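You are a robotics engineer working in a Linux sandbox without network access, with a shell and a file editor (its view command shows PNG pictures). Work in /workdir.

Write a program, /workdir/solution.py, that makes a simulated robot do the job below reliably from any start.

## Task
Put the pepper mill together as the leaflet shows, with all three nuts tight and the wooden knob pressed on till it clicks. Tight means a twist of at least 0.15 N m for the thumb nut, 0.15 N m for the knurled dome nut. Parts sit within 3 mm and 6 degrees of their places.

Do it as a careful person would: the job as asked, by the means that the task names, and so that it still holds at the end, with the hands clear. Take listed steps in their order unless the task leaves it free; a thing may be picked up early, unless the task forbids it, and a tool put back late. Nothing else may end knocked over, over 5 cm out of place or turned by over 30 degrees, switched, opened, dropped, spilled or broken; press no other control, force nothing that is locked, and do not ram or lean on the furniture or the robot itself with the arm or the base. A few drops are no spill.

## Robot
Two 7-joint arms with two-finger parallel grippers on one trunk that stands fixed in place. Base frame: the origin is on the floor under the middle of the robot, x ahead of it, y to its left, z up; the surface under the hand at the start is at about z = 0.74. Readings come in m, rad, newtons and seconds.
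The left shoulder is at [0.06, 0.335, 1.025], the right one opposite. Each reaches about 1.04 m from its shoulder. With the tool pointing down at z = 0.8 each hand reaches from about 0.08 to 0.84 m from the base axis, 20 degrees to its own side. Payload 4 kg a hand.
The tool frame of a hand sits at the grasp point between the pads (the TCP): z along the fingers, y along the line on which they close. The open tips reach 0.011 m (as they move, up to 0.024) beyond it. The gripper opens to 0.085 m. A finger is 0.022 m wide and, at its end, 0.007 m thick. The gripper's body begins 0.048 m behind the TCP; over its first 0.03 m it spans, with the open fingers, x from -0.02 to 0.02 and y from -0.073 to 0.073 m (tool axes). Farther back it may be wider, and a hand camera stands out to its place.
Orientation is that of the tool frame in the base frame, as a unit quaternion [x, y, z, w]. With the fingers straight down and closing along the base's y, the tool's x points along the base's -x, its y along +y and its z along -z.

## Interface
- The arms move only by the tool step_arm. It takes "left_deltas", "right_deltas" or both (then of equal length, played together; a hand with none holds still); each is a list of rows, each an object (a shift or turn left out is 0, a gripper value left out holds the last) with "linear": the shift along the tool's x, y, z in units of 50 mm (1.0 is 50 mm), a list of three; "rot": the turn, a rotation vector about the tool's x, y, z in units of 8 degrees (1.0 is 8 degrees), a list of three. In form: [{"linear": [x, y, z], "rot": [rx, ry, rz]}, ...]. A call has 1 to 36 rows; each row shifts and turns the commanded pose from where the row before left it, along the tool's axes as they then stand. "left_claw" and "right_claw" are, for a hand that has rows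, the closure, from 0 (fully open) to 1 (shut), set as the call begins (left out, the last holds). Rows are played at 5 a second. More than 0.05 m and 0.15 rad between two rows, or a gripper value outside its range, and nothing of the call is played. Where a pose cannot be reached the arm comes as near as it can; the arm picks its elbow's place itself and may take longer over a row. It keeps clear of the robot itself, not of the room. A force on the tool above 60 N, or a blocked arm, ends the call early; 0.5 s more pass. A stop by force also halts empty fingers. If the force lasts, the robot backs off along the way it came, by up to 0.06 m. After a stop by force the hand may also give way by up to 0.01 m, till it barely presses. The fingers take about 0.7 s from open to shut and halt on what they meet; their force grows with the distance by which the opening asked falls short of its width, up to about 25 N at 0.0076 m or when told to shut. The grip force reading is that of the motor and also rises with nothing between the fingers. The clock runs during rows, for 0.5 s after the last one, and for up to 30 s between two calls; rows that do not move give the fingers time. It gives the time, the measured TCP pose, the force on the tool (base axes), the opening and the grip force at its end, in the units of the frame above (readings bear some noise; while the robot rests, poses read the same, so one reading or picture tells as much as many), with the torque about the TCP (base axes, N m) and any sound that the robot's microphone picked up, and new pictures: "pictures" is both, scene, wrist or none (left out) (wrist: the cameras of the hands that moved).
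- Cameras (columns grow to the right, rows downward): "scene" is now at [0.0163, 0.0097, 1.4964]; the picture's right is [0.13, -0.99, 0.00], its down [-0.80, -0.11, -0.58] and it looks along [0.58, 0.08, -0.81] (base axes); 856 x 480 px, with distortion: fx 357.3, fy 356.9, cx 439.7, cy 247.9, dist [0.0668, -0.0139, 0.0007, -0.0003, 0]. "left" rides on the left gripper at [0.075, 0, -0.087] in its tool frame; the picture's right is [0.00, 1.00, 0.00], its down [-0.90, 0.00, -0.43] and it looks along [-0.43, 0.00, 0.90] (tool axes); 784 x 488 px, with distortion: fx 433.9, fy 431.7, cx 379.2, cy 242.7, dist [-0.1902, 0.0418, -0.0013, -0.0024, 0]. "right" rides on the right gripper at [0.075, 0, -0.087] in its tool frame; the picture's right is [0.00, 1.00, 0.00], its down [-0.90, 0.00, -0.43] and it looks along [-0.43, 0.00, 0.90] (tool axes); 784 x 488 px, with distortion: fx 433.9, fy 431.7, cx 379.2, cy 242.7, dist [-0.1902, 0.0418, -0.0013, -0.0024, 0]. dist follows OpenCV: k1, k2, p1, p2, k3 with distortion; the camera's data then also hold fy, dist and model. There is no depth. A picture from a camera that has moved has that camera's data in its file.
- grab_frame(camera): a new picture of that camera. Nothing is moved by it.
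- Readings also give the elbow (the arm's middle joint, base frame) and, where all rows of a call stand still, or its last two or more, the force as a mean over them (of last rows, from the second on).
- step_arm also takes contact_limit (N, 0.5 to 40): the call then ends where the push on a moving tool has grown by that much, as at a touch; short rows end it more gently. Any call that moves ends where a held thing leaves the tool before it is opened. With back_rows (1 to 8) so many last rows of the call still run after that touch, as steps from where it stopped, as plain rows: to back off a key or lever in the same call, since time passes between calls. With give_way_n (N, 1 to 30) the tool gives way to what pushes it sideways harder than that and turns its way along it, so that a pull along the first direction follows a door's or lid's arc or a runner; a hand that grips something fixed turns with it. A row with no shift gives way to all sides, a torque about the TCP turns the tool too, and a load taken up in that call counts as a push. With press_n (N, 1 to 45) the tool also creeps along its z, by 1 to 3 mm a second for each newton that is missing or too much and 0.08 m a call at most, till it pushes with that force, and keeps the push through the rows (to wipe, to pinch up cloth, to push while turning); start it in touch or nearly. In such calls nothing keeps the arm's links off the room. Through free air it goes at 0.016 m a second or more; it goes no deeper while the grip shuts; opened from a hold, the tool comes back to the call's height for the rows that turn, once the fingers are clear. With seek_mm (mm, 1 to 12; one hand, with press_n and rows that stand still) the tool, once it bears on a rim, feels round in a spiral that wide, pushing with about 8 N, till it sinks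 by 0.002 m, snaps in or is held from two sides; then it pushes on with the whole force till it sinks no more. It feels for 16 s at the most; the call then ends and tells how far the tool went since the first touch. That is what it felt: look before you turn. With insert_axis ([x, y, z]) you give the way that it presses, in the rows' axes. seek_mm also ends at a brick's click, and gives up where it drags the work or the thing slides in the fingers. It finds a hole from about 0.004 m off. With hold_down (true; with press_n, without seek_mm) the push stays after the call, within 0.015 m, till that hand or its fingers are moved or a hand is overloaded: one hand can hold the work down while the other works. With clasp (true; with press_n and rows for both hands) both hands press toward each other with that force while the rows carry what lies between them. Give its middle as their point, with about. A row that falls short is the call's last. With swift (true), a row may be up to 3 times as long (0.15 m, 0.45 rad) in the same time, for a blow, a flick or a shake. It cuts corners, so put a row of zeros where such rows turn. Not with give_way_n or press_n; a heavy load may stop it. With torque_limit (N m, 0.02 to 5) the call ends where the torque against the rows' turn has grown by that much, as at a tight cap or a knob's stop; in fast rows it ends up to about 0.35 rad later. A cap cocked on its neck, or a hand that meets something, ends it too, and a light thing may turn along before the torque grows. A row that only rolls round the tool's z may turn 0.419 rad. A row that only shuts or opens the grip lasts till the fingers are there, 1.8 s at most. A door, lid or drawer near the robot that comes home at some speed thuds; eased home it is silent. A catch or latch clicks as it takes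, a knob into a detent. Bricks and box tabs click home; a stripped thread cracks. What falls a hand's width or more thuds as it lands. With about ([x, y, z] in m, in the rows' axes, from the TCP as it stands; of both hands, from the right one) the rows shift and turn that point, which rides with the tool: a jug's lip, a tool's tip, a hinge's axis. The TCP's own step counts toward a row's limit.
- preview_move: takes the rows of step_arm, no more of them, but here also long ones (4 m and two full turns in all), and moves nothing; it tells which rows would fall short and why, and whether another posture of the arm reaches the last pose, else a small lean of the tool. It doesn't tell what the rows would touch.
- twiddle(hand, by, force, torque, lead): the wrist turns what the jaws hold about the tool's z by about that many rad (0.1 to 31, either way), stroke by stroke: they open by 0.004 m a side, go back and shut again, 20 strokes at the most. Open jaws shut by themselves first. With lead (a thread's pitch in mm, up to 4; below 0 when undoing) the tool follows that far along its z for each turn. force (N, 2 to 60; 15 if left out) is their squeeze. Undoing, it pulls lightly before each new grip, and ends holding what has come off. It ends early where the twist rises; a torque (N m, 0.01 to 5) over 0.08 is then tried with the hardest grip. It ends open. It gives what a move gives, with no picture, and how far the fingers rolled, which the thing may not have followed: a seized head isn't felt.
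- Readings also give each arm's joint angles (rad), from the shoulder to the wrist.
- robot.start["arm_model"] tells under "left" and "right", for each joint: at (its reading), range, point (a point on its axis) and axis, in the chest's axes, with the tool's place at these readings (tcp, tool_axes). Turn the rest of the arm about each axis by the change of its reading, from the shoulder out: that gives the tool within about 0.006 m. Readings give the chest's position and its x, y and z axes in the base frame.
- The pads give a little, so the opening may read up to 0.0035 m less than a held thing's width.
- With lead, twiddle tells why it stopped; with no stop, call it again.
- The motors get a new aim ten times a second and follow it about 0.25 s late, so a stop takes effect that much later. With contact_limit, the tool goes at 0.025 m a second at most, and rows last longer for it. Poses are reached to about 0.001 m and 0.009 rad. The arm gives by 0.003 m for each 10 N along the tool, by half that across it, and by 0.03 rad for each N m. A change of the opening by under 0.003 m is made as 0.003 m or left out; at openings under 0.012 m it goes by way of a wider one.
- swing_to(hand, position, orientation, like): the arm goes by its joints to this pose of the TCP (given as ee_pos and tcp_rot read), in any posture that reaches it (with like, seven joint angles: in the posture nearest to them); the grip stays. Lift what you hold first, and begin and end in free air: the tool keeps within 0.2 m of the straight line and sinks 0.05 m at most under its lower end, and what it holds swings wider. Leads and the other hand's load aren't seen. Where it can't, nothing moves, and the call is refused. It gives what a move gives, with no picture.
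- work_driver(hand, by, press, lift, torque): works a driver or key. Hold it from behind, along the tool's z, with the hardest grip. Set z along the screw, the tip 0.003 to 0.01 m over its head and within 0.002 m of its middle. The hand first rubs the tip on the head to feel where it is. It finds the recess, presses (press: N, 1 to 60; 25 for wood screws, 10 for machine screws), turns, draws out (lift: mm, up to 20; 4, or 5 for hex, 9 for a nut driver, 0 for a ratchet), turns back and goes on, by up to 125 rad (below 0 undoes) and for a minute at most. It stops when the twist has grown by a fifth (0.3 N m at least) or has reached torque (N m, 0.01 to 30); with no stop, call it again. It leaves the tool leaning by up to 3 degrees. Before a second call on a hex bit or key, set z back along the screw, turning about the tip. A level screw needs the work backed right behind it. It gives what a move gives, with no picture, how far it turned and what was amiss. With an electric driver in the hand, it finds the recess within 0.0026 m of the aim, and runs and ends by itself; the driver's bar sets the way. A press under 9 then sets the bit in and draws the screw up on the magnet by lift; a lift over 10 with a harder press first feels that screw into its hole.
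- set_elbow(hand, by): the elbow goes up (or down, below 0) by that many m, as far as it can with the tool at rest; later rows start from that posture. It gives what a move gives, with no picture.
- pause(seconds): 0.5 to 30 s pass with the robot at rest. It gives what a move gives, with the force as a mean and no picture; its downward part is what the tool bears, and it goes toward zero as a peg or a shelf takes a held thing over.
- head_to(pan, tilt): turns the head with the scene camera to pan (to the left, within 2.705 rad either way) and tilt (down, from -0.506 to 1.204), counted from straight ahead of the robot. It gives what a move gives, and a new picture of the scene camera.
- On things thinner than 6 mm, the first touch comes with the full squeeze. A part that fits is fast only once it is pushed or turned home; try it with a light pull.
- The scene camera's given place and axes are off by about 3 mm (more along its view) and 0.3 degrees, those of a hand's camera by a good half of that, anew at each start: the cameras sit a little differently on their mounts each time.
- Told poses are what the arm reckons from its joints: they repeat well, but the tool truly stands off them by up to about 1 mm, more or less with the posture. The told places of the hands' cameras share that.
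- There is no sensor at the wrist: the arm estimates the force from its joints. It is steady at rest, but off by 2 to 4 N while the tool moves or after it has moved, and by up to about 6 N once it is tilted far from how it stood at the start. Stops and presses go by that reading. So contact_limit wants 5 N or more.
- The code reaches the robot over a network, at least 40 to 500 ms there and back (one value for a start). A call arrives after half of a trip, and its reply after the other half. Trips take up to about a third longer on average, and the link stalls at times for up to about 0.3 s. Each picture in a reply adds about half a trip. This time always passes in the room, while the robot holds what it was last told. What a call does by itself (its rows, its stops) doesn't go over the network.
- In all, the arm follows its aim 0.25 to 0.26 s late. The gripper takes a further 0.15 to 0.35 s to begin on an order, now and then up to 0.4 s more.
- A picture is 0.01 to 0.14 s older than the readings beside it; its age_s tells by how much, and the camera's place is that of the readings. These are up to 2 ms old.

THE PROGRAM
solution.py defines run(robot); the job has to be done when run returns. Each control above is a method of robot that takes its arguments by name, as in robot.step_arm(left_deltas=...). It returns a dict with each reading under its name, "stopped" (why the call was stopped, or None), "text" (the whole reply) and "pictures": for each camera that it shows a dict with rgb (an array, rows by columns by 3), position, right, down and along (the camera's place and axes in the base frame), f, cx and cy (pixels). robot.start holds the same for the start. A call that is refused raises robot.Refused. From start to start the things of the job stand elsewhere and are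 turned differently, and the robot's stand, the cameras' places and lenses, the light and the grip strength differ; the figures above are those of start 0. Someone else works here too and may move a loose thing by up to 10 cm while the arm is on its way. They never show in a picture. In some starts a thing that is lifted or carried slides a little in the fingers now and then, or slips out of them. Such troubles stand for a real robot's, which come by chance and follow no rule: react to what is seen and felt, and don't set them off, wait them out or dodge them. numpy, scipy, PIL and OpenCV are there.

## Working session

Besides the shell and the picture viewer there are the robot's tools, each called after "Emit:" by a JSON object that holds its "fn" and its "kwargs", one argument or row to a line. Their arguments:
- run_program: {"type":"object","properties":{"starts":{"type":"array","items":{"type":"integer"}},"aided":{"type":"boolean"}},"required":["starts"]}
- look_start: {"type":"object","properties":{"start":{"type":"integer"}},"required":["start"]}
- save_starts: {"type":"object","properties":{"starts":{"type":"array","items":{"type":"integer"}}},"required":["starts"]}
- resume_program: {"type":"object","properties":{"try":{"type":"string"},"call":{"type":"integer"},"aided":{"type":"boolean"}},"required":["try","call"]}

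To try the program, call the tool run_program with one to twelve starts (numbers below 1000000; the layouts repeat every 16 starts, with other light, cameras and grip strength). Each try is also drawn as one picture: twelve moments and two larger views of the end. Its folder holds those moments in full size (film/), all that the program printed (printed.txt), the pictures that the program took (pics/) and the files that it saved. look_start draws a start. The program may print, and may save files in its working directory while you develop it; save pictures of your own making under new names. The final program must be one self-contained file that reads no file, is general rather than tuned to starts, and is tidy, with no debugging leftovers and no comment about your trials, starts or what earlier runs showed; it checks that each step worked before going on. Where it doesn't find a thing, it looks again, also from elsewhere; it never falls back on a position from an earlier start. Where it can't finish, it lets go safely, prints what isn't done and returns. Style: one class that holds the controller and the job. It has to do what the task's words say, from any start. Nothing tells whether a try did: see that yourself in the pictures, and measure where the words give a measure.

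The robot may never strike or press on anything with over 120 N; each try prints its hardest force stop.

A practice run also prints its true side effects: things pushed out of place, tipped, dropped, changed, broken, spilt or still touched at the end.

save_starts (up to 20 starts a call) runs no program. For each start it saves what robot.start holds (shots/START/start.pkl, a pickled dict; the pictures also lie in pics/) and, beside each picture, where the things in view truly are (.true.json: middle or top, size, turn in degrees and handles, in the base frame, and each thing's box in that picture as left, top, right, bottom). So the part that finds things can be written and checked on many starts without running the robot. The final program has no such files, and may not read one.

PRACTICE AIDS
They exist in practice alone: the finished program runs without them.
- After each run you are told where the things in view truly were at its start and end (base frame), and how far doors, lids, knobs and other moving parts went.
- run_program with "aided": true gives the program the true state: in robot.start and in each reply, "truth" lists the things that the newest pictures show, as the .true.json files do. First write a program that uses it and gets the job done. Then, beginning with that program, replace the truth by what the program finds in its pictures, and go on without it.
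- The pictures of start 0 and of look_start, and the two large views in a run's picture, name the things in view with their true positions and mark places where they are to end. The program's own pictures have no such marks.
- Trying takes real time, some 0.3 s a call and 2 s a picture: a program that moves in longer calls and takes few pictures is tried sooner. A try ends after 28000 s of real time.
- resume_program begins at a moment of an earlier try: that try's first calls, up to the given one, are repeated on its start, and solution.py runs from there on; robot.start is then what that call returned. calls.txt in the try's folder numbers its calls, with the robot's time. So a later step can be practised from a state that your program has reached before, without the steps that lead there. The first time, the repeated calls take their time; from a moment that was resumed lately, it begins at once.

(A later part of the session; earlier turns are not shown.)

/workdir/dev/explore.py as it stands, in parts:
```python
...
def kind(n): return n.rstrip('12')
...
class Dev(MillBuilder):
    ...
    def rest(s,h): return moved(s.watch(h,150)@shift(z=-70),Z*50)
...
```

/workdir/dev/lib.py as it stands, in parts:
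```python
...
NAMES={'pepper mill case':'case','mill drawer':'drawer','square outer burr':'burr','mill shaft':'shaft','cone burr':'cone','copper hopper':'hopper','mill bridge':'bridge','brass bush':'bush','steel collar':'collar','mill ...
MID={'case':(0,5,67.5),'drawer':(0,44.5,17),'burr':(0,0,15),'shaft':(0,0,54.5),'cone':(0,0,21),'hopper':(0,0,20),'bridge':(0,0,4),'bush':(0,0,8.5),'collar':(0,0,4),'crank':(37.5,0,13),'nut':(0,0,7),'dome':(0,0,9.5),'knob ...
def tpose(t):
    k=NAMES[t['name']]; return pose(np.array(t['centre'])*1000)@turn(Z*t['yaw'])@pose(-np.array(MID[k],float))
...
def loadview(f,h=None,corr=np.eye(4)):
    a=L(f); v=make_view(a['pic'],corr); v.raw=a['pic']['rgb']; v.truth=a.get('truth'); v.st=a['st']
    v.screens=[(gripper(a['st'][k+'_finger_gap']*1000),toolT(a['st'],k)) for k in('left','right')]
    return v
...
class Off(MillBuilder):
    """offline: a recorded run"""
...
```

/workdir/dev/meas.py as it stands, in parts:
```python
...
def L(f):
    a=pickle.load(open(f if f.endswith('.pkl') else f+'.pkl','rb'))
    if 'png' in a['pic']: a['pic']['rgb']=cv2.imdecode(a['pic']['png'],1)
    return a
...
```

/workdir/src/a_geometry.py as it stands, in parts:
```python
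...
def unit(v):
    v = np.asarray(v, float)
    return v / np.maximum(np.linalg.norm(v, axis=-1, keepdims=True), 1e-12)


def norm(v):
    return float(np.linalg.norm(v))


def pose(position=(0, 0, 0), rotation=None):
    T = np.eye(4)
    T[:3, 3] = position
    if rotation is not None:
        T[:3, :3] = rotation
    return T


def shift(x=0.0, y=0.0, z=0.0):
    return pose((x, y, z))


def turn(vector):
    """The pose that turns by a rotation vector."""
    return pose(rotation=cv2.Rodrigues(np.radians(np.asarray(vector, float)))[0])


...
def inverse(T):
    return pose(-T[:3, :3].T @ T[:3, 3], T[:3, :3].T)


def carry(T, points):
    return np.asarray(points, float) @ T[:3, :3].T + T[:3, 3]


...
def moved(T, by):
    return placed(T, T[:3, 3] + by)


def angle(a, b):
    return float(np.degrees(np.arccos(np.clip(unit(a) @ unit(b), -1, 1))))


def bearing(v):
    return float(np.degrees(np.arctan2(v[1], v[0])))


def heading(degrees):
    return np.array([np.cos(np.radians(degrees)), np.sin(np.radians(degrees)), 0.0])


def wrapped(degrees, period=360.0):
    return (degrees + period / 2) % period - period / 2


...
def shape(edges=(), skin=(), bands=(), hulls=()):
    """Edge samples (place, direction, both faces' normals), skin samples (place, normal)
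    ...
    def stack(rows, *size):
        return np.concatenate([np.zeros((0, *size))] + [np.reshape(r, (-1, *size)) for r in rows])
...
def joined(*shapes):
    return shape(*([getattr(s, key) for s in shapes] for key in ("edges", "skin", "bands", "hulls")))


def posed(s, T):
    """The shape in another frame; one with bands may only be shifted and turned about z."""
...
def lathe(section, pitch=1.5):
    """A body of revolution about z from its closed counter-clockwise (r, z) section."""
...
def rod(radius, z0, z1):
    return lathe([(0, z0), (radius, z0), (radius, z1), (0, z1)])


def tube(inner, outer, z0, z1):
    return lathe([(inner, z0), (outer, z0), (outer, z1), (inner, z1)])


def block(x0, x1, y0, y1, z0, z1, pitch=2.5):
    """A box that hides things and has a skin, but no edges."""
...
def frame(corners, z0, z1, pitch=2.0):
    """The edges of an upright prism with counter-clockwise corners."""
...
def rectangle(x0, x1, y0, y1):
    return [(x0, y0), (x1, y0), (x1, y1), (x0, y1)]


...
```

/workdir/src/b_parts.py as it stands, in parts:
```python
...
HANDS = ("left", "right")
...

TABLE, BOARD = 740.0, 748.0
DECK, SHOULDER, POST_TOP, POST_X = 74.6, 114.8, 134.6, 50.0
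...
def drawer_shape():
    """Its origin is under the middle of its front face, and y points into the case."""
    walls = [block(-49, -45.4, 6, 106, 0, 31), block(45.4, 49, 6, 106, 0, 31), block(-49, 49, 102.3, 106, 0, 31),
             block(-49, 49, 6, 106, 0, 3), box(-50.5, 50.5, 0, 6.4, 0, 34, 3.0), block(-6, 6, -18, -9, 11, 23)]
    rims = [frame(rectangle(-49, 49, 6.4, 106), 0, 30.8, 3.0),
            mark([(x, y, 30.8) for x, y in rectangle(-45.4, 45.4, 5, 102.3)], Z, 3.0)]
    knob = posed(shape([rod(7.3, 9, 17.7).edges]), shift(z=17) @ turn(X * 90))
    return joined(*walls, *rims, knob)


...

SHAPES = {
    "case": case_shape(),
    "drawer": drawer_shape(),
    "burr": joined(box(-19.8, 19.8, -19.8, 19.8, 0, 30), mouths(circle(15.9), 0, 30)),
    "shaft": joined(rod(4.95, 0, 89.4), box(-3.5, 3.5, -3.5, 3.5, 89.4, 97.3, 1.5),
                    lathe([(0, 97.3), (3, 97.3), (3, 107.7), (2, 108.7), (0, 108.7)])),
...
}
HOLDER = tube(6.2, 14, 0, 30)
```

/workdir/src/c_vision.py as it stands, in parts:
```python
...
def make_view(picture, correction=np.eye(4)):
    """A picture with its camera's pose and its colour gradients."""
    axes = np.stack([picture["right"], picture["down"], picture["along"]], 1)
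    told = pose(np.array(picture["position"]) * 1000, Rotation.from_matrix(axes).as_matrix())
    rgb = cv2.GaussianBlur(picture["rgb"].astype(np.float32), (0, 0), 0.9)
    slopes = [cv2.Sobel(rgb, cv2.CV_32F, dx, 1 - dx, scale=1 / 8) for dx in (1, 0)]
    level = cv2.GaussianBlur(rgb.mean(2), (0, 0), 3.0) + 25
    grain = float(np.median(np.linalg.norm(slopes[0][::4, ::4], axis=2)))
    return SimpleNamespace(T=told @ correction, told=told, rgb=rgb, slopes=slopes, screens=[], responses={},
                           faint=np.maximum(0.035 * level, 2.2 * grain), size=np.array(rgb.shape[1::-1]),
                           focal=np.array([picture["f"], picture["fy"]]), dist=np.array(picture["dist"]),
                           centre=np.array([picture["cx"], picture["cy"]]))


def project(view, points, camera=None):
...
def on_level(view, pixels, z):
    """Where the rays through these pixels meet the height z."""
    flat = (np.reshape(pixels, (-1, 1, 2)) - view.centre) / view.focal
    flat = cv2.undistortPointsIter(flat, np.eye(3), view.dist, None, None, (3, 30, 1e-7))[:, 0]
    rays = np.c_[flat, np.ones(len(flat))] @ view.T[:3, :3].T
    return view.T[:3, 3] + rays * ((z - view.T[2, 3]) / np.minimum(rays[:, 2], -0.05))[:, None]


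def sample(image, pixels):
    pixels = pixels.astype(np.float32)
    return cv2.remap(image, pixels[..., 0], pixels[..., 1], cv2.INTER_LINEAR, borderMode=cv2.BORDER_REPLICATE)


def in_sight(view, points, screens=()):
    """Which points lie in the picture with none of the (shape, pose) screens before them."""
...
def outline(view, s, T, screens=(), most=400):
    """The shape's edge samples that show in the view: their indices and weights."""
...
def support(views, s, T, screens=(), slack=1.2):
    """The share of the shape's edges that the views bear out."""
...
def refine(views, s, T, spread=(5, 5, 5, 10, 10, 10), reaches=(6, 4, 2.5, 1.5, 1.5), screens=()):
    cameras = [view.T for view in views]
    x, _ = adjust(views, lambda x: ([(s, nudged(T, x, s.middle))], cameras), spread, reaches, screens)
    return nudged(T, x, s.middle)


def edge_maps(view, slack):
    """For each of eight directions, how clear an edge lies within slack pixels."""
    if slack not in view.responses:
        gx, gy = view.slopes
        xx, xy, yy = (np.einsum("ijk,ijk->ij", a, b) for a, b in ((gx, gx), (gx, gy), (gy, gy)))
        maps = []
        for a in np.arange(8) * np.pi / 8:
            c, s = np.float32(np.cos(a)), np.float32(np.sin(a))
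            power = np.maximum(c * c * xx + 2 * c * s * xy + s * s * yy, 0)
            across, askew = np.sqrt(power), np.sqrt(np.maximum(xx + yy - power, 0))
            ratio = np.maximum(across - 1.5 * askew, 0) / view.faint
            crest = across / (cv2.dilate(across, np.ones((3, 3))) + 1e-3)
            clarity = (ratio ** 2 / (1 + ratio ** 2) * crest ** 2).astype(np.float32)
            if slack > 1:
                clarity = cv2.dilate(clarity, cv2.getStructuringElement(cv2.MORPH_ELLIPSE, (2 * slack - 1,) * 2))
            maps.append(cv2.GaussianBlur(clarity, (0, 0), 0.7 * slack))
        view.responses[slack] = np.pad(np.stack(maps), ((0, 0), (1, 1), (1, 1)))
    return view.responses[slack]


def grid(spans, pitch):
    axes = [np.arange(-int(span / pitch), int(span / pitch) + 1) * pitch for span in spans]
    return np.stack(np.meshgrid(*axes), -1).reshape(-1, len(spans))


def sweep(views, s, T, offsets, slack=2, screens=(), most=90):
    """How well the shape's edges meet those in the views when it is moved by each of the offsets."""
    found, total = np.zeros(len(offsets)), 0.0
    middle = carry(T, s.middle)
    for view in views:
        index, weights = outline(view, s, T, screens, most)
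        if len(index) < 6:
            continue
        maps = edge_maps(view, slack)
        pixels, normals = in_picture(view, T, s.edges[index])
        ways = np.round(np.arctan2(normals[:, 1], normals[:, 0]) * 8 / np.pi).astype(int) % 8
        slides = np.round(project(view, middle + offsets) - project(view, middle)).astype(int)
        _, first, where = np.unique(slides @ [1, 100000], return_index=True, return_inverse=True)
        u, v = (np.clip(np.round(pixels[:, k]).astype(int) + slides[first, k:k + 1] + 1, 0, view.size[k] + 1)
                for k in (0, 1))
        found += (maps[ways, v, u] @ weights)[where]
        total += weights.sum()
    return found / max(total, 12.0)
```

View /tmp/a.png

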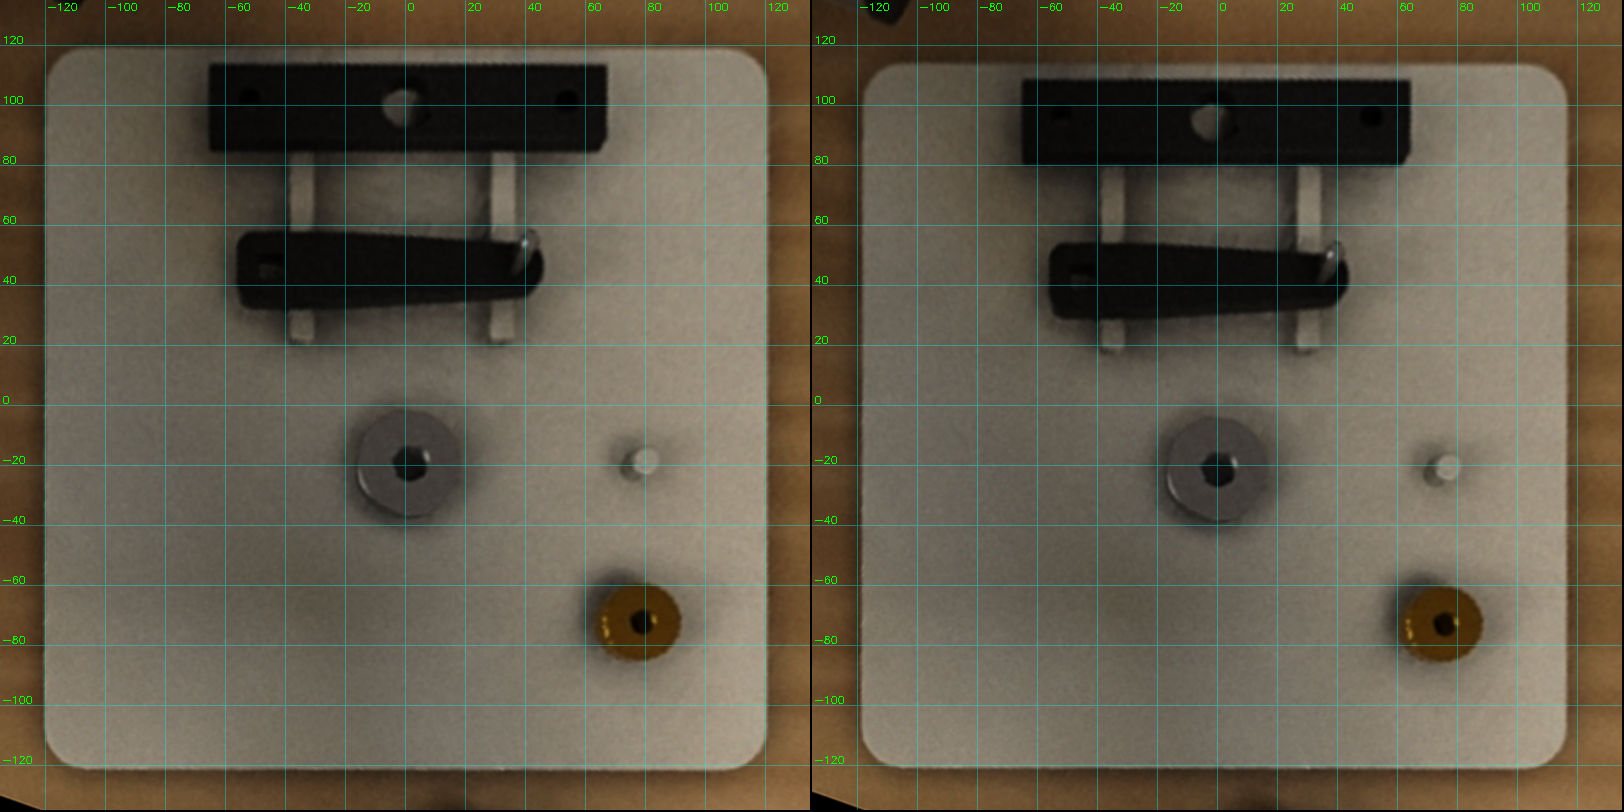

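```bash
cd /workdir/dev; cat > /tmp/x.py <<'E'
from lib import *
import collections
D=collections.defaultdict(list)
def tone(rgb):
    l=np.log(rgb+6); return np.stack([l[...,0]-l[...,1],l[...,1]-l[...,2],l[...,1]],-1)
for s in (17,19,20,21,22,24,26,28,29,31,2,7):
    d=f'../runs/009_start{s}'
    T0=L(d+'/v000s.pkl')['truth']; refs=[]
    fs=[f for f in sorted(glob.glob(d+'/v00*.pkl')) if f[-5]!='s']
    for f in fs:
        v=loadview(f); t=tone(v.rgb)
        P=np.c_[grid((300,500),10)+(600,50),np.full(61*101,740.)]; P=P[in_sight(v,P)]
        c=sample(t,project(v,P)[None])[0]; m=c[:,1]>np.percentile(c[:,1],45); ref=np.median(c[m],0); refs.append(ref)
        for tt in T0:
            k=NAMES.get(tt['name'])
            if not k or tt['tilt']>8: continue
            S=SHAPES[k];T=tpose(tt); sk=S.skin[::max(1,len(S.skin)//600)]; p=carry(T,sk[:,0]); n=sk[:,1]@T[:3,:3].T
            ok=(unit(v.T[:3,3]-p)*n).sum(1)>0.5
            if ok.sum()<5: continue
            p=(p+0.4*n)[ok]; ok=in_sight(v,p,[(S,T)])
            if ok.mean()<0.3: continue
            D[k].append(np.median(sample(t,project(v,p[ok])[None])[0],0)-ref)
        for tt in T0:
            if 'board' in tt['name']:
                p=np.array(tt['centre'])*1000+np.c_[grid((100,100),10),np.zeros(441)]; ok=in_sight(v,p)
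                if ok.mean()>.3: D['board'].append(np.median(sample(t,project(v,p[ok])[None])[0],0)-ref)
    print(s,np.round(refs,2)[:4].tolist())
for k,a in D.items():
    a=np.array(a); print(f'{k:8}',len(a),'med',np.median(a,0),'sd',a.std(0),'min',a.min(0),'max',a.max(0))
E
./py /tmp/x.py
```

```text
17 [[0.1899999976158142, 0.25999999046325684, 4.940000057220459], [0.20000000298023224, 0.25999999046325684, 4.940000057220459], [0.18000000715255737, 0.25, 5.039999961853027], [0.20000000298023224, 0.25999999046325684, 4.949999809265137]]
19 [[0.1599999964237213, 0.23999999463558197, 5.079999923706055], [0.1599999964237213, 0.25, 5.0], [0.1599999964237213, 0.25999999046325684, 5.0], [0.1599999964237213, 0.25999999046325684, 4.96999979019165]]
20 [[0.27000001072883606, 0.3700000047683716, 4.909999847412109], [0.25, 0.3700000047683716, 4.639999866485596], [0.2800000011920929, 0.3799999952316284, 4.949999809265137], [0.25, 0.36000001430511475, 4.789999961853027]]
21 [[0.23000000417232513, 0.28999999165534973, 4.590000152587891], [0.2800000011920929, 0.3199999928474426, 4.650000095367432], [0.23000000417232513, 0.2800000011920929, 4.590000152587891], [0.25999999046325684, 0.30000001192092896, 4.769999980926514]]
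22 [[0.1899999976158142, 0.3499999940395355, 4.769999980926514], [0.2199999988079071, 0.3799999952316284, 4.820000171661377], [0.18000000715255737, 0.36000001430511475, 4.860000133514404], [0.2199999988079071, 0.3799999952316284, 4.860000133514404]]
24 [[0.20000000298023224, 0.3400000035762787, 4.869999885559082], [0.20999999344348907, 0.3400000035762787, 4.800000190734863], [0.20000000298023224, 0.3400000035762787, 5.010000228881836], [0.20999999344348907, 0.33000001311302185, 4.880000114440918]]
26 [[0.20000000298023224, 0.30000001192092896, 5.0], [0.17000000178813934, 0.30000001192092896, 4.929999828338623], [0.20000000298023224, 0.2800000011920929, 5.25], [0.1599999964237213, 0.28999999165534973, 5.050000190734863]]
28 [[0.15000000596046448, 0.23999999463558197, 5.139999866485596], [0.10999999940395355, 0.25, 4.929999828338623], [0.15000000596046448, 0.23999999463558197, 5.130000114440918], [0.10999999940395355, 0.25, 5.079999923706055]]
29 [[0.23999999463558197, 0.33000001311302185, 4.78000020980835], [0.2199999988079071, 0.28999999165534973, 4.730000019073486], [0.23999999463558197, 0.33000001311302185, 4.820000171661377], [0.2199999988079071, 0.28999999165534973, 4.909999847412109]]
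31 [[0.18000000715255737, 0.30000001192092896, 5.139999866485596], [0.1599999964237213, 0.2800000011920929, 4.980000019073486], [0.18000000715255737, 0.3100000023841858, 5.159999847412109], [0.1599999964237213, 0.28999999165534973, 5.070000171661377]]
2 [[0.23000000417232513, 0.3400000035762787, 4.829999923706055], [0.20000000298023224, 0.3199999928474426, 4.75], [0.20999999344348907, 0.3199999928474426, 5.050000190734863], [0.1899999976158142, 0.3199999928474426, 4.920000076293945]]
7 [[0.20000000298023224, 0.28999999165534973, 4.690000057220459], [0.20000000298023224, 0.30000001192092896, 4.630000114440918], [0.17000000178813934, 0.27000001072883606, 4.929999828338623], [0.17000000178813934, 0.2800000011920929, 4.889999866485596]]
case     56 med [ 0.17  0.03 -0.61] sd [0.05 0.07 0.14] min [ 0.02 -0.16 -1.  ] max [ 0.25  0.18 -0.36]
drawer   37 med [ 0.13 -0.05 -0.63] sd [0.08 0.08 0.26] min [-0.11 -0.28 -0.97] max [0.18 0.06 0.14]
shaft    46 med [-0.13 -0.21 -0.05] sd [0.02 0.03 0.09] min [-0.16 -0.25 -0.24] max [-0.05 -0.11  0.18]
cone     32 med [-0.15 -0.24 -0.52] sd [0.07 0.09 0.13] min [-0.19 -0.3  -0.81] max [-0.01 -0.04 -0.19]
collar   56 med [-0.16 -0.26 -0.07] sd [0.01 0.01 0.12] min [-0.19 -0.28 -0.38] max [-0.14 -0.22  0.19]
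crank    57 med [-0.16 -0.27 -1.01] sd [0.01 0.01 0.09] min [-0.19 -0.3  -1.24] max [-0.14 -0.24 -0.84]
nut      90 med [ 0.08  0.63 -0.3 ] sd [0.04 0.1  0.22] min [-0.17 -0.01 -0.77] max [0.25 0.7  0.66]
board    86 med [-0.16 -0.24  0.32] sd [0.01 0.01 0.12] min [-0.2  -0.27  0.  ] max [-0.14 -0.2   0.6 ]
bridge   54 med [-0.16 -0.26 -1.01] sd [0.01 0.01 0.09] min [-0.19 -0.29 -1.32] max [-0.14 -0.24 -0.86]
bush     48 med [ 0.08  0.58 -0.34] sd [0.03 0.08 0.15] min [-0.02  0.22 -0.6 ] max [0.12 0.65 0.18]
dome     38 med [-0.14 -0.23 -0.15] sd [0.06 0.07 0.17] min [-0.18 -0.27 -0.77] max [0.18 0.08 0.15]
knob     42 med [ 0.14 -0.02 -0.54] sd [0.03 0.05 0.12] min [ 0.05 -0.13 -0.82] max [ 0.2   0.1  -0.33]
burr     34 med [-0.15 -0.25 -0.55] sd [0.03 0.04 0.18] min [-0.18 -0.26 -0.84] max [-0.03 -0.06 -0.03]
hopper   28 med [ 0.52  0.39 -1.12] sd [0.06 0.08 0.2 ] min [ 0.4   0.26 -1.4 ] max [ 0.62  0.54 -0.67]
```

```bash
cd /workdir; python3 - <<'E'
import re
p='src/b_parts.py'; s=open(p).read()
s=s.replace('''block(-6, 6, -18, -9, 11, 23)]''','''block(-7, 7, -19, -11, 10, 24)]''')
s=s.replace('''    knob = posed(shape([rod(7.3, 9, 17.7).edges]), shift(z=17) @ turn(X * 90))
''','''    knob = lathe([(0, 0), (4, 0), (4, 8), (7.8, 12.5), (7.8, 18), (6.8, 19), (0, 19)])
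    knob = posed(shape([knob.edges]), shift(z=17) @ turn(X * 90))
''')
s=s.replace('''SHAPES = {
''','''def board_shape():
    corners = [turn(Z * quarter)[:2, :2] @ ((106, 106) + 14 * heading(a)[:2])
               for quarter in (0, 90, 180, 270) for a in (0, 30, 60, 90)]
    return joined(frame(corners, 0, 8, 6.0), block(-119, 119, -119, 119, 0, 8, 4.0))


def leaflet_shape():
    """A sheet that leans back; its origin is the middle of its foot, and y points behind it."""
    sheet = joined(frame(rectangle(-210, 210, 0, 297), -0.5, 0, 5.0), block(-210, 210, 0, 297, -0.5, 0, 4.0))
    return posed(sheet, turn(X * 60))


SHAPES = {
    "board": board_shape(),
    "leaflet": leaflet_shape(),
''')
s=s.replace('''HOLDER = tube(6.2, 14, 0, 30)
''','''HOLDER = tube(6.2, 14, 0, 30)

# Colours as log ratios (red/green, green/blue, brightness) to the table top's, and their spreads.
PAINTS = {
    "wood": ((0.14, 0.0, -0.6), (0.09, 0.14, 0.35)),
    "copper": ((0.5, 0.38, -1.0), (0.16, 0.18, 0.5)),
    "brass": ((0.07, 0.58, -0.25), (0.11, 0.2, 0.55)),
    "black": ((-0.16, -0.26, -1.0), (0.08, 0.11, 0.35)),
    "iron": ((-0.14, -0.23, -0.55), (0.08, 0.11, 0.35)),
    "steel": ((-0.13, -0.22, -0.12), (0.07, 0.11, 0.33)),
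    "white": ((-0.16, -0.25, 0.32), (0.05, 0.07, 0.35)),
}
PAINT_OF = {"board": "white", "leaflet": "white", "case": "wood", "drawer": "wood", "knob": "wood",
            "hopper": "copper", "nut": "brass", "bush": "brass", "bridge": "black", "crank": "black",
            "burr": "iron", "cone": "iron", "shaft": "steel", "collar": "steel", "dome": "steel"}

# The turn about its z after which a part that is not round looks the same.
PERIOD = {"board": 90, "leaflet": 360, "case": 360, "drawer": 360, "crank": 360, "bridge": 180, "burr": 90}

# The tilts at which things may come to rest.
TILTS = {"board": (0,), "leaflet": (0,), "case": (0,), "drawer": (0,), "bridge": (0,), "crank": (0,),
         "burr": (0, 90), "shaft": (0, 90), "collar": (0, 20), "hopper": (0, 15, 75, 180)}
ANY_TILT = (0, 22, 45, 70, 93, 180)
''')
open(p,'w').write(s)

p='src/c_vision.py'; s=open(p).read()
s=s.replace('''    return SimpleNamespace(T=told @ correction, told=told, rgb=rgb, slopes=slopes, screens=[], responses={},
                           faint=np.maximum(0.035 * level, 2.2 * grain), size=np.array(rgb.shape[1::-1]),
''','''    tone = np.log(rgb[::2, ::2] + 6) @ np.float32([[1, 0, 0], [-1, 1, 1], [0, -1, 0]])
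    return SimpleNamespace(T=told @ correction, told=told, tone=tone, slopes=slopes, screens=[], responses={},
                           faint=np.maximum(0.035 * level, 2.2 * grain), size=np.array(rgb.shape[1::-1]),
''')
s=s.replace('''            maps.append(cv2.GaussianBlur(clarity, (0, 0), 0.7 * slack))
''','''            maps.append((255 * cv2.GaussianBlur(clarity, (0, 0), 0.7 * slack)).astype(np.uint8))
''')
s=s.replace('''        found += (maps[ways, v, u] @ weights)[where]''','''        found += (maps[ways, v, u] @ weights)[where] / 255''')
open(p,'w').write(s)
E
cat > src/d_search.py <<'E'
# ---------------------------------------------------------------- finding things

CELL, STOREY = 2.5, 4.0
FROM_ABOVE = SimpleNamespace(T=shift(z=3000) @ turn(X * 180), focal=np.ones(2), centre=np.full(2, 10.0),
                             size=np.full(2, 21), dist=np.zeros(5), screens=[])


def table_tones(view):
    """The colours of the picture where it shows the height of the table top, sorted from grey to yellow."""
    points = np.c_[grid((350, 600), 12) + (600, 50), np.full(59 * 101, TABLE)]
    points = points[in_sight(view, points)]
    if len(points) < 20:
        return view.tone[::8, ::8].reshape(-1, 3)
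    tones = sample(view.tone, project(view, points)[None] / 2)[0]
    return tones[tones[:, 1].argsort()]


def balance(view, tint):
    """Makes the view's colours relative to the table top, whose hue in this camera is the tint."""
    tones = table_tones(view)
    whiteness = np.clip((tint[1] - tones[:, 1]) / 0.25, 0, 1)
    view.tone = view.tone - np.float32([*tint, np.percentile(tones[:, 2] - 0.32 * whiteness, 60)])


def likeness(tones, kind):
    mean, spread = np.float32(PAINTS[PAINT_OF[kind]])
    return np.exp(-0.5 * (((tones - mean) / spread) ** 2).sum(-1))


def facing(view, s, T, screens=(), most=120):
    """Points of the shape's skin that face the camera and show in the view."""
    eye = carry(inverse(T), view.T[:3, 3])
    skin = s.skin[(unit(eye - s.skin[:, 0]) * s.skin[:, 1]).sum(1) > 0.45]
    skin = skin[np.linspace(0, len(skin) - 1, min(len(skin), most)).astype(int)]
    points = carry(T, skin[:, 0] + 0.4 * skin[:, 1])
    return points[in_sight(view, points, [(s, T), *screens])]


def paint(views, kind, T, screens=()):
    """How well the colours where the thing would show agree with its kind."""
    matches = []
    for view in views:
        points = facing(view, SHAPES[kind], T, screens)
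        if len(points):
            matches.append(likeness(sample(view.tone, project(view, points)[None] / 2)[0], kind))
    return float(np.concatenate(matches).mean()) if matches else 0.0


def merit(views, kind, T, screens=()):
    """How sure it is that a thing of this kind lies at T."""
    return support(views, SHAPES[kind], T, screens) * min(1.0, 1.5 * paint(views, kind, T, screens)) ** 0.7


@lru_cache(maxsize=None)
def stances(kind):
    """The ways a thing may rest on level ground: its pose, and its outline and skin as seen from above.

    The outline is given in cells, heights and directions, the skin in cells and heights.
    """
    s, found = SHAPES[kind], []
    for tilt in TILTS.get(kind, ANY_TILT):
        T = turn(Y * tilt) @ pose(-s.middle)
        points = carry(T, s.skin[:, 0])
        T = moved(T, -Z * points[:, 2].min())
        index, weights = outline(FROM_ABOVE, s, T)
        even = (np.arange(48) + 0.5) / 48
        edges = s.edges[index[np.searchsorted(np.cumsum(weights), even * weights.sum())]]
        skin = facing(FROM_ABOVE, s, T, most=400)
        skin = skin[(even[1::3] * len(skin)).astype(int)]
        period = 360 if tilt % 180 else PERIOD.get(kind, 0)
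        count = max(1, round(np.radians(period) * min(90, np.hypot(*points.T[:2]).max()) / (2 * CELL)))
        for yaw in np.arange(count) * period / count:
            R = turn(Z * yaw)
            runs = edges[:, 1] @ (R @ T)[:3, :3].T
            ways = np.round(np.arctan2(runs[:, 1], runs[:, 0]) * 8 / np.pi) % 8
            scale = (CELL, CELL, STOREY)
            found.append(SimpleNamespace(
                T=R @ T, tilt=tilt, skin=np.round(carry(R, skin) / scale).astype(int),
                edges=np.round(np.c_[carry(R @ T, edges[:, 0]) / scale, ways]).astype(int)))
    return found


def level_edges(view, distance):
    """For each pixel: how clear a level edge of each bearing shows, and how much the pixel counts."""
    maps = edge_maps(view, int(np.clip(round(2.0 * view.focal[0] / distance), 2, 5)))[:, 1:-1, 1:-1]
    columns, rows = view.size // 8
    pixels = np.stack(np.meshgrid(np.arange(columns), np.arange(rows)), -1).reshape(-1, 2) * 8.0 + 3.5
    points = on_level(view, pixels, TABLE + 10)
    here, size = project(view, points), tuple(view.size)
    turned = []
    for a in np.arange(8) * 22.5:
        run = project(view, points + heading(a)) - here
        ways = np.round(np.arctan2(run[:, 1], run[:, 0]) * 8 / np.pi + 4).astype(int) % 8
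        ways = cv2.resize(ways.astype(np.uint8).reshape(rows, columns), size, interpolation=cv2.INTER_NEAREST)
        turned.append(np.take_along_axis(maps, ways[None], 0)[0])
    rays = view.T[:3, 3] - points
    worth = in_sight(view, points) * unit(rays)[:, 2] ** 2 * view.focal[0] / np.linalg.norm(rays, axis=1)
    worth = cv2.erode(np.float32(worth).reshape(rows, columns), np.ones((3, 3)))
    return np.stack(turned[:4], -1), np.stack(turned[4:], -1), cv2.resize(worth, size)


def evidence(views, centre, spans):
    """A grid of cells round the centre, and a function that tells for one storey above the table
    what the views agree on there: edges of each bearing, and the colour."""
    xs, ys = (c + np.arange(-round(span / CELL), round(span / CELL) + 1) * CELL for c, span in zip(centre, spans))
    sources = [(view, *level_edges(view, view.T[2, 3] - TABLE)) for view in views]

    @lru_cache(maxsize=None)
    def storey(k):
        points = np.stack(np.broadcast_arrays(xs[:, None], ys, TABLE + STOREY * k), -1).astype(np.float32)
        edges, tones = np.zeros((len(xs), len(ys), 8), np.float32), np.zeros(points.shape, np.float32)
        total = np.full((len(xs), len(ys), 1), 1e-3, np.float32)
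        for view, first, second, worth in sources:
            pixels = project(view, points)
            inside = ((pixels > 0) & (pixels < view.size - 1)).all(-1)
            weight = (sample(worth, pixels) * inside)[..., None]
            edges += weight * np.concatenate([sample(first, pixels), sample(second, pixels)], -1)
            tones += weight * sample(view.tone, pixels / 2)
            total += weight
        return np.moveaxis(edges / (total + 0.15), -1, 0).astype(np.uint8, order="C"), tones / total

    return SimpleNamespace(xs=xs, ys=ys, storey=storey, views=views)


def added(layers, shifts):
    """The sum of maps, each read at an offset in cells."""
    total = np.zeros(layers[0].shape, np.uint16)
    rows, columns = total.shape
    for layer, (i, j) in zip(layers, shifts):
        if abs(i) < rows and abs(j) < columns:
            total[max(0, -i):rows - max(0, i), max(0, -j):columns - max(0, j)] += \
                layer[max(0, i):rows + min(0, i), max(0, j):columns + min(0, j)]
    return total


def proposals(field, kind, floors, places, keep):
    """Likely poses of a thing in the field: the best few stances at each of the best places."""
    colour = lru_cache(maxsize=None)(lambda k: (255 * likeness(field.storey(k)[1], kind)).astype(np.uint8))
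    best = {}
    for floor in floors:
        base = round((floor - TABLE) / STOREY)
        for stance in stances(kind):
            edges = added([field.storey(base + k)[0][way] for _, _, k, way in stance.edges], stance.edges[:, :2])
            skin = added([colour(base + k) for k in stance.skin[:, 2]], stance.skin[:, :2])
            score = edges * np.sqrt(skin, dtype=np.float32)
            top, which, poses = best.setdefault(stance.tilt, (0 * score, np.zeros(score.shape, np.int16), []))
            which[score > top] = len(poses)
            np.maximum(top, score, out=top)
            poses.append(moved(stance.T, Z * floor))
    overall = np.max([top for top, _, _ in best.values()], 0)
    apart = max(6, int(np.ptp(SHAPES[kind].skin[:, 0, :2], axis=0).min() * 0.6 / CELL))
    for _ in range(places):
        i, j = np.unravel_index(overall.argmax(), overall.shape)
        overall[max(0, i - apart):i + apart + 1, max(0, j - apart):j + apart + 1] = 0
        near, choices = (slice(max(0, i - 4), i + 5), slice(max(0, j - 4), j + 5)), []
        for tilt, (top, which, poses) in best.items():
            a, b = np.unravel_index(top[near].argmax(), top[near].shape)
            spot = (field.xs[near[0]][a], field.ys[near[1]][b], 0)
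            choices.append((top[near][a, b] * (1.15 if tilt == 0 else 1), moved(poses[which[near][a, b]], spot)))
        yield [T for _, T in sorted(choices, key=lambda choice: -choice[0])[:keep]]


def settled(views, kind, T, screens=()):
    """The pose near T that fits the views best, and its merit."""
    s = SHAPES[kind]
    sharpness = [len(facing(view, s, T, screens, 30)) * view.focal[0] / norm(view.T[:3, 3] - T[:3, 3])
                 for view in views]
    views = [views[k] for k in np.argsort(sharpness)[::-1][:4] if sharpness[k] > 0.2 * max(sharpness)]
    tipping = 0.05 if kind in ("board", "leaflet", "case") else 12
    spread = (5, 5, 4 if tipping > 1 else 1, tipping, tipping, 8 if kind in PERIOD or kind == "dome" else 0.01)
    trials = [T, T @ turn(Z * 22.5)] if kind == "dome" else [T]
    trials = [refine(views, s, start, spread, (8, 6, 4, 2.5, 1.5, 1.5), screens) for start in trials]
    return max(((merit(views, kind, P, screens), P) for P in trials), key=lambda trial: trial[0])


def search(field, kind, places=4, keep=2, floors=(TABLE, BOARD)):
    """Where a thing of this kind may lie: (merit, pose) pairs, the best first."""
    found = [max((settled(field.views, kind, T) for T in poses), key=lambda entry: entry[0])
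             for poses in proposals(field, kind, floors, places, keep)]
    return sorted(found, key=lambda entry: -entry[0])


E
cat > dev/t_search.py <<'E'
from lib import *
import resource
MID['drawer']=(0,43.5,17)
def survey_views(d,last=9):
    fs=[f for f in sorted(glob.glob(d+'/v0*.pkl')) if int(f[-8:-5])<=last and f[-5]!='s']
    o=Off(d); vs=[o.view(f) for f in fs]
    for h in HANDS:
        own=[v for v in vs if v.camera==h]; t=np.concatenate([table_tones(v) for v in own]); tint=np.median(t[t[:,1]>np.percentile(t[:,1],45)],0)[:2]
        for v in own: balance(v,tint)
    return vs,L(d+'/v000s.pkl')['truth']
if __name__=='__main__':
  for s in sys.argv[1:]:
    vs,tr=survey_views(glob.glob(f'../runs/00[59]_start{s}')[0]); t0=time.time()
    F=evidence(vs,(620,50),(360,580)); print('start',s)
    for k in ('case','board','leaflet','drawer','hopper','bridge','crank','burr','shaft','cone','collar','knob','dome','nut','bush'):
        t1=time.time()
        r=search(F,k,{'case':1,'board':3,'leaflet':2}.get(k,5),floors={'case':(740,),'board':(740,),'leaflet':(740,),'bridge':(740,748,756),'crank':(740,748,756)}.get(k,(740,748)))
        out=[]
        for m,T in r:
            c=carry(T,SHAPES[k].middle); t=min(tr,key=lambda t:norm(np.array(t['centre'])*1000-c)); e=norm(np.array(t['centre'])*1000-c); n=NAMES.get(t['name'],'board')
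            out.append(f"{m:.2f}"+(f"*{e:.0f}mm/T{angle(T[:3,2],Z):.0f}({t['tilt']})" if n==k and e<20 else f"[{n if e<40 else np.round(c[:2]).astype(int)}]"))
        print(f' {k:7}',*out,f'{time.time()-t1:.0f}s')
        if k=='case':
            for v in vs: v.screens=v.screens+[(SHAPES[k],r[0][1])]
            F=evidence(vs,(620,50),(360,580))
    print(time.time()-t0,resource.getrusage(0).ru_maxrss/1e3)
E
dev/py t_search.py 17 28
```

```text
start 17
 case    0.34*10mm/T0(0) 2s
 board   0.70*8mm/T0(0) 0.54*17mm/T0(0) 0.34[[868  17]] 1s
 leaflet 0.58[[828 -77]] 0.17[[ 689 -111]] 5s
 drawer  0.50*1mm/T2(0) 0.13[[ 798 -215]] 0.08[[ 860 -236]] 0.08[[ 850 -137]] 0.07[[ 792 -158]] 3s
 hopper  0.53*3mm/T11(12) 0.14[[726 295]] 0.06[[768 350]] 0.05[drawer] 0.03[[485 375]] 4s
 bridge  0.67*4mm/T5(0) 0.67*4mm/T5(0) 0.67*5mm/T5(0) 0.35[[ 686 -392]] 0.34[crank] 1s
 crank   0.60*5mm/T2(0) 0.53*11mm/T21(0) 0.39[bridge] 0.38[bridge] 0.37[bridge] 2s
 burr    0.56*3mm/T17(17) 0.29[crank] 0.28[crank] 0.15[[752 -63]] 0.12[[ 865 -193]] 2s
 shaft   0.46[[753 -44]] 0.45[[753 -33]] 0.45[[750 -16]] 0.44[[749  11]] 0.44[[751  -8]] 3s
 cone    0.30[[750 -16]] 0.24[[759 -65]] 0.21[[ 792 -232]] 0.18[[ 664 -296]] 0.16[[ 874 -225]] 3s
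 collar  0.57*2mm/T1(0) 0.33[[760 -58]] 0.27[[ 851 -237]] 0.27[[759  10]] 0.21[[ 852 -223]] 2s
 knob    0.85*3mm/T4(0) 0.24[[ 793 -232]] 0.22[[ 785 -213]] 0.17[[ 797 -223]] 0.12[[525 347]] 2s
 dome    0.33[[749  21]] 0.28[[ 859 -188]] 0.26[[ 854 -244]] 0.21[[ 857 -236]] 0.19[[ 855 -208]] 3s
 nut     0.60*5mm/T4(0) 0.56*1mm/T21(0) 0.42[bush] 0.29[bush] 0.13[[458 284]] 2s
 bush    0.56*5mm/T2(0) 0.56*4mm/T2(0) 0.48[nut] 0.46[nut] 0.13[[460 286]] 2s
38.997286558151245 420.816
start 28
 case    0.53*1mm/T0(0) 2s
 board   0.72*7mm/T0(0) 0.71*19mm/T0(0) 0.29[[847 125]] 1s
 leaflet 0.68[[801  35]] 0.08[[672  39]] 7s
 drawer  0.48*2mm/T2(0) 0.20[[357 261]] 0.10[[ 759 -100]] 0.06[[762 -28]] 0.05[hopper] 3s
 hopper  0.47*3mm/T11(11) 0.07[[ 607 -487]] 0.07[drawer] 0.06[[692 266]] 0.02[[745 286]] 3s
 bridge  0.58*3mm/T4(0) 0.58*3mm/T4(0) 0.58*3mm/T4(0) 0.40[bridge] 0.34[bridge] 1s
 crank   0.52*5mm/T9(0) 0.41*12mm/T28(0) 0.35[bridge] 0.34[bridge] 0.26[bridge] 1s
 burr    0.54*4mm/T0(0) 0.25[crank] 0.22[crank] 0.21[crank] 0.13[[ 739 -110]] 1s
 shaft   0.42[[732  93]] 0.41[[733  80]] 0.40[[733 111]] 0.38[[734 118]] 0.34[bridge] 4s
 cone    0.65*5mm/T20(20) 0.31[bridge] 0.28[crank] 0.24[[ 757 -118]] 0.23[bridge] 3s
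 collar  0.56*6mm/T5(0) 0.31[[736  55]] 0.29[[638 201]] 0.27[dome] 0.23[[815 -84]] 2s
 knob    0.64*1mm/T74(76) 0.22[[387 275]] 0.21[[755 -91]] 0.21[[749 -51]] 0.17[[ 757 -116]] 2s
 dome    0.34[[736 114]] 0.32[[741  52]] 0.31[[813 -72]] 0.31[[733 145]] 0.21[[ 813 -103]] 3s
 nut     0.81*2mm/T1(0) 0.48[bush] 0.29[bush] 0.23*2mm/T5(50) 0.18*7mm/T100(50) 2s
 bush    0.58[nut] 0.52*3mm/T3(0) 0.41*5mm/T4(0) 0.31[nut] 0.10[[338 365]] 2s
39.56578350067139 607.38
```

```bash
cd /workdir; python3 - <<'E'
p='src/d_search.py'; s=open(p).read()
s=s.replace('''                T=R @ T, tilt=tilt, skin=''','''                T=R @ T, group=(tilt, yaw // 90 if kind in PERIOD else 0), skin=''')
s=s.replace("best.setdefault(stance.tilt,","best.setdefault(stance.group,")
s=s.replace("for tilt, (top, which, poses) in best.items():","for (tilt, _), (top, which, poses) in best.items():")
s=s.replace('''def search(field, kind, places=4, keep=2, floors=(TABLE, BOARD)):
    """Where a thing of this kind may lie: (merit, pose) pairs, the best first."""
    found = [max((settled(field.views, kind, T) for T in poses), key=lambda entry: entry[0])
             for poses in proposals(field, kind, floors, places, keep)]
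    return sorted(found, key=lambda entry: -entry[0])
''','''def search(field, kind, places, keep):
    """Where a thing of this kind may lie: (merit, pose) pairs, the best first."""
    found = [max((settled(field.views, kind, T) for T in poses), key=lambda entry: entry[0])
             for poses in proposals(field, kind, FLOORS.get(kind, (TABLE, BOARD)), places, keep)]
    return sorted(found, key=lambda entry: -entry[0])


def upright_shaft(views, near):
    """The shaft where it stands in its holder near this point: its merit and pose."""
    s, offsets = SHAPES["shaft"], grid((16, 16, 0), 1.0)
    T = pose((*near[:2], BOARD))
    T = moved(T, offsets[sweep(views, joined(s, HOLDER), T, offsets, 2).argmax()])
    screens = [(HOLDER, T)]
    T = refine(views, s, T, (2, 2, 1, 1.5, 1.5, 0.01), (3, 2, 1.5), screens)
    return merit(views, "shaft", T, screens), T


def overlap(first, A, second, B):
    """Whether the middle of either thing lies within the other's bounds."""
    for (s, S), (t, T) in (((SHAPES[first], A), (SHAPES[second], B)), ((SHAPES[second], B), (SHAPES[first], A))):
        point = carry(inverse(T) @ S, s.middle)
        if (abs(point - t.middle) < np.ptp(t.skin[:, 0], axis=0) / 2 + 4).all():
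            return True
    return False
''')
open(p,'w').write(s)
p='src/b_parts.py'; s=open(p).read()
s=s.replace('''ANY_TILT = (0, 22, 45, 70, 93, 180)
''','''ANY_TILT = (0, 22, 45, 70, 93, 180)
FLOORS = {"board": (TABLE,), "leaflet": (TABLE,), "case": (TABLE,),
          "bridge": (TABLE, BOARD, RIBS), "crank": (TABLE, BOARD, RIBS)}
''').replace("TABLE, BOARD = 740.0, 748.0","TABLE, BOARD, RIBS = 740.0, 748.0, 756.0")
open(p,'w').write(s)
p='dev/t_search.py'; s=open(p).read()
s=s[:s.index("if __name__")]+'''if __name__=='__main__':
  for s in sys.argv[1:]:
    vs,tr=survey_views(glob.glob(f'../runs/00[59]_start{s}')[0],9 if int(s) not in (9,11,12,14) else 6); t0=time.time()
    F=evidence(vs,(620,50),(360,580))
    mc,C=search(F,'case',1,4)[0]; ml,Lf=search(F,'leaflet',1,2)[0]; bs=search(F,'board',2,1)
    for v in vs: v.screens=v.screens+[(SHAPES['case'],C),(SHAPES['leaflet'],Lf)]
    F=evidence(vs,(620,50),(360,580)); cands=[]
    for k in ('drawer','hopper','bridge','crank','burr','cone','collar','knob','dome','nut','bush'):
        cands+=[(m,k,T) for m,T in search(F,k,5 if k in('nut','bush','dome','cone') else 3,2)]
    sh=[(upright_shaft(vs,carry(B@turn(Z*a),(97,97,0))),B@turn(Z*a)) for _,B in bs for a in (0,90,180,270)]
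    sh.sort(key=lambda e:-e[0][0]); cands.append((sh[0][0][0],'shaft',sh[0][0][1]))
    got=[(mc,'case',C)]
    for m,k,T in sorted(cands,key=lambda c:-c[0]):
        if sum(g[1]==k for g in got)<1+(k=='nut') and not any(overlap(k,T,g[1],g[2]) for g in got): got.append((m,k,T))
    out=[]
    for m,k,T in got:
        c=carry(T,SHAPES[k].middle); ts=[t for t in tr if NAMES.get(t['name'])==k]
        if not ts: out.append(f'{k} {m:.2f}?'); continue
        t=min(ts,key=lambda t:norm(np.array(t['centre'])*1000-c)); e=norm(np.array(t['centre'])*1000-c)
        dy=abs(wrapped(bearing(T[:3,0])-t['yaw'],PERIOD[k])) if k in PERIOD else 0
        out.append(f"{k} {m:.2f}"+(f" WRONG{np.round(c[:2]).astype(int)}" if e>15 else f"({e:.0f})" if e>6 else "")+(f" YAW{dy:.0f}" if dy>5 else "")+(f" T{angle(T[:3,2],Z):.0f}/{t['tilt']}" if abs(angle(T[:3,2],Z)-t['tilt'])>15 else ""))
    print('start',s,f'leaf {ml:.2f}',Lf[:2,3].round(),round(bearing(Lf[:3,0])),'boards',*[f'{m:.2f}' for m,_ in bs],'holder',carry(inverse(sh[0][1]),sh[0][0][1][:3,3]).round(),f'2nd {sh[1][0][0]:.2f} {time.time()-t0:.0f}s\\n  ',' | '.join(out),flush=True)
'''
open(p,'w').write(s)
E
export OMP_NUM_THREADS=1 OPENBLAS_NUM_THREADS=1
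dev/py t_search.py 17 19 20 21 22 24 9 11 > /tmp/o1 2>&1 & dev/py t_search.py 26 28 29 31 2 7 12 14 > /tmp/o2 2>&1; wait; cat /tmp/o1 /tmp/o2
```

```text
start 17 leaf 0.17 [ 763. -108.] 93 boards 0.70 0.54 holder [91. 85.  9.] 2nd 0.06 28s
   case 0.38 | knob 0.85 | bridge 0.67 | crank 0.60 | nut 0.60 | collar 0.57 | bush 0.56 | burr 0.56 | nut 0.56 T21/0 | hopper 0.53 | shaft 0.53 | drawer 0.50 | cone 0.49 WRONG[ 880 -146] T94/0 | dome 0.38 WRONG[ 858 -230] T91/0
start 19 leaf 0.08 [742.  29.] 89 boards 0.73 0.58 holder [90. 85.  9.] 2nd 0.08 36s
   case 0.43 | nut 0.71 | crank 0.65 | bridge 0.59 | knob 0.59 | nut 0.58 | hopper 0.58 | shaft 0.55 | collar 0.53 | drawer 0.53 | dome 0.52 WRONG[ 662 -330] T73/0 | burr 0.47 | bush 0.44 | cone 0.34 WRONG[ 665 -300] T101/0
start 20 leaf 0.12 [760.  48.] 92 boards 0.75 0.52 holder [90. 87.  9.] 2nd 0.07 29s
   case 0.40 | nut 0.76 | bridge 0.71 | crank 0.71 | knob 0.65 | collar 0.65 WRONG[932 -21] | bush 0.60 | nut 0.51 | shaft 0.49 | hopper 0.43 | dome 0.42 WRONG[835 -73] T81/0 | cone 0.35 WRONG[ 659 -204] T85/0 | burr 0.35 | drawer 0.33(6)
start 21 leaf 0.29 [799.  35.] 92 boards 0.71 0.52 holder [90. 83. 10.] 2nd 0.05 30s
   case 0.46 | bush 0.78 | nut 0.72 | crank 0.72 | cone 0.67 | bridge 0.66 T22/0 | hopper 0.59 | nut 0.59 | collar 0.55 | knob 0.54 | burr 0.47 | shaft 0.46 | dome 0.45 WRONG[ 923 -108] | drawer 0.39
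start 22 leaf 0.34 [806. -37.] 85 boards 0.81 0.54 holder [90. 84. 10.] 2nd 0.13 37s
   case 0.50 | nut 0.83 | bridge 0.80 | nut 0.77 | knob 0.76 | bush 0.75 | crank 0.74 | cone 0.71 | collar 0.68 | burr 0.48 | shaft 0.46 | hopper 0.42 | dome 0.41 WRONG[ 901 -191] T83/0 | drawer 0.37(7)
start 24 leaf 0.64 [853.  37.] 95 boards 0.73 0.60 holder [91. 85. 10.] 2nd 0.06 39s
   case 0.54 | cone 0.80 | knob 0.75 | bush 0.74 | nut 0.73 | hopper 0.70 | collar 0.65 | bridge 0.64 | shaft 0.62 | crank 0.60 T26/0 | nut 0.55 | drawer 0.55 | dome 0.36 WRONG[ 766 -208] T107/0
start 9 leaf 0.08 [795. 174.] 93 boards 0.60 0.44 holder [89. 82. 10.] 2nd 0.19 29s
   case 0.51 | knob 0.85 | bridge 0.78 | crank 0.68 T33/0 | nut 0.66 | bush 0.64 | hopper 0.63 | collar 0.61 | shaft 0.48 | dome 0.47 WRONG[902  19] T2/24 | cone 0.46 WRONG[ 705 -297] T82/0 | burr 0.40 | drawer 0.32 WRONG[671 452] YAW177 | nut 0.10 WRONG[597 459] T67/0
start 11 leaf 0.21 [751. 170.] 89 boards 0.60 0.52 holder [91. 82. 10.] 2nd 0.22 28s
   case 0.38 | cone 0.82 | hopper 0.61 | nut 0.60 | bridge 0.56(9) | crank 0.52(8) | bush 0.52 | collar 0.47(9) | nut 0.46 | dome 0.44 WRONG[804  55] T86/0 | knob 0.44 | shaft 0.37 | drawer 0.36 | burr 0.13 WRONG[784  92] YAW35 T82/0
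start 26 leaf 0.38 [794.  91.] 89 boards 0.59 0.58 holder [90. 87. 10.] 2nd 0.09 34s
   case 0.45 | knob 0.69 | cone 0.64 | nut 0.63 | bridge 0.62 | crank 0.58 | burr 0.58(7) | collar 0.56 | bush 0.55(12) | dome 0.53(7) | nut 0.49 | shaft 0.46 | hopper 0.40 | drawer 0.36(10)
start 28 leaf 0.08 [746.  50.] 99 boards 0.72 0.71 holder [91. 84. 12.] 2nd 0.09 28s
   case 0.53 | nut 0.81 | cone 0.65 | knob 0.64 | bridge 0.58 | collar 0.56 | burr 0.54 | bush 0.53 | crank 0.52 | drawer 0.48 | hopper 0.47 | shaft 0.41 | dome 0.38 WRONG[813 -87] T85/35 | nut 0.23 T5/50
start 29 leaf 0.11 [748.  21.] 99 boards 0.75 0.66 holder [92. 86. 11.] 2nd 0.05 27s
   case 0.41 | knob 0.85 | nut 0.81 | bush 0.80 | crank 0.64 | collar 0.63 | hopper 0.62 | nut 0.61 | burr 0.60 | bridge 0.58 | drawer 0.49 | shaft 0.47 | dome 0.42 WRONG[ 660 -325] T92/0 | cone 0.29 WRONG[806 -53] T50/0
start 31 leaf 0.31 [792.  72.] 89 boards 0.73 0.66 holder [90. 87. 10.] 2nd 0.16 29s
   case 0.38 | knob 0.75 | nut 0.69 | bush 0.67 | collar 0.66 | bridge 0.63(7) T26/0 | crank 0.61 | shaft 0.56 | nut 0.56 | burr 0.51 | hopper 0.50 | cone 0.46 WRONG[814 -73] T42/0 | dome 0.46 WRONG[882 -53] T96/28 | drawer 0.31
start 2 leaf 0.24 [764. -31.] 86 boards 0.79 0.64 holder [89. 85. 10.] 2nd 0.03 40s
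   case 0.38(10) YAW180 | knob 0.83 | bridge 0.77 | nut 0.75 | nut 0.72 | crank 0.70 | cone 0.66 | collar 0.60 | bush 0.57 | shaft 0.48 | hopper 0.46 | dome 0.46 WRONG[ 850 -147] T93/0 | burr 0.33 | drawer 0.23
start 7 leaf 0.16 [766.  47.] 89 boards 0.76 0.57 holder [91. 86. 11.] 2nd 0.05 37s
   case 0.42 | bridge 0.76 | bush 0.74 | nut 0.73 | nut 0.72 | cone 0.72 | crank 0.71 | hopper 0.62 | knob 0.54 | collar 0.53 | shaft 0.52 | burr 0.45 | dome 0.36 WRONG[778  57] T85/0 | drawer 0.15
start 12 leaf 0.15 [746.  44.] 99 boards 0.74 0.66 holder [89. 87. 11.] 2nd 0.10 24s
   case 0.54 | nut 0.82 | bridge 0.72 | knob 0.70 | bush 0.66 | crank 0.64 T22/0 | burr 0.64 | drawer 0.55 | collar 0.52(6) T27/0 | shaft 0.51 | hopper 0.47 | cone 0.47 | dome 0.44 WRONG[ 664 -272] T95/35 | nut 0.42 WRONG[ 638 -419] T113/50
start 14 leaf 0.18 [774. 132.] 92 boards 0.80 0.56 holder [89. 87.  9.] 2nd 0.05 29s
   case 0.40 | knob 0.90 | nut 0.77 | bridge 0.76 | cone 0.74 | nut 0.69 | crank 0.68 | collar 0.56 | shaft 0.54 | dome 0.54 WRONG[ 645 -231] T77/0 | hopper 0.43 | bush 0.41 | burr 0.38 | drawer 0.21 WRONG[568 551] YAW179
```

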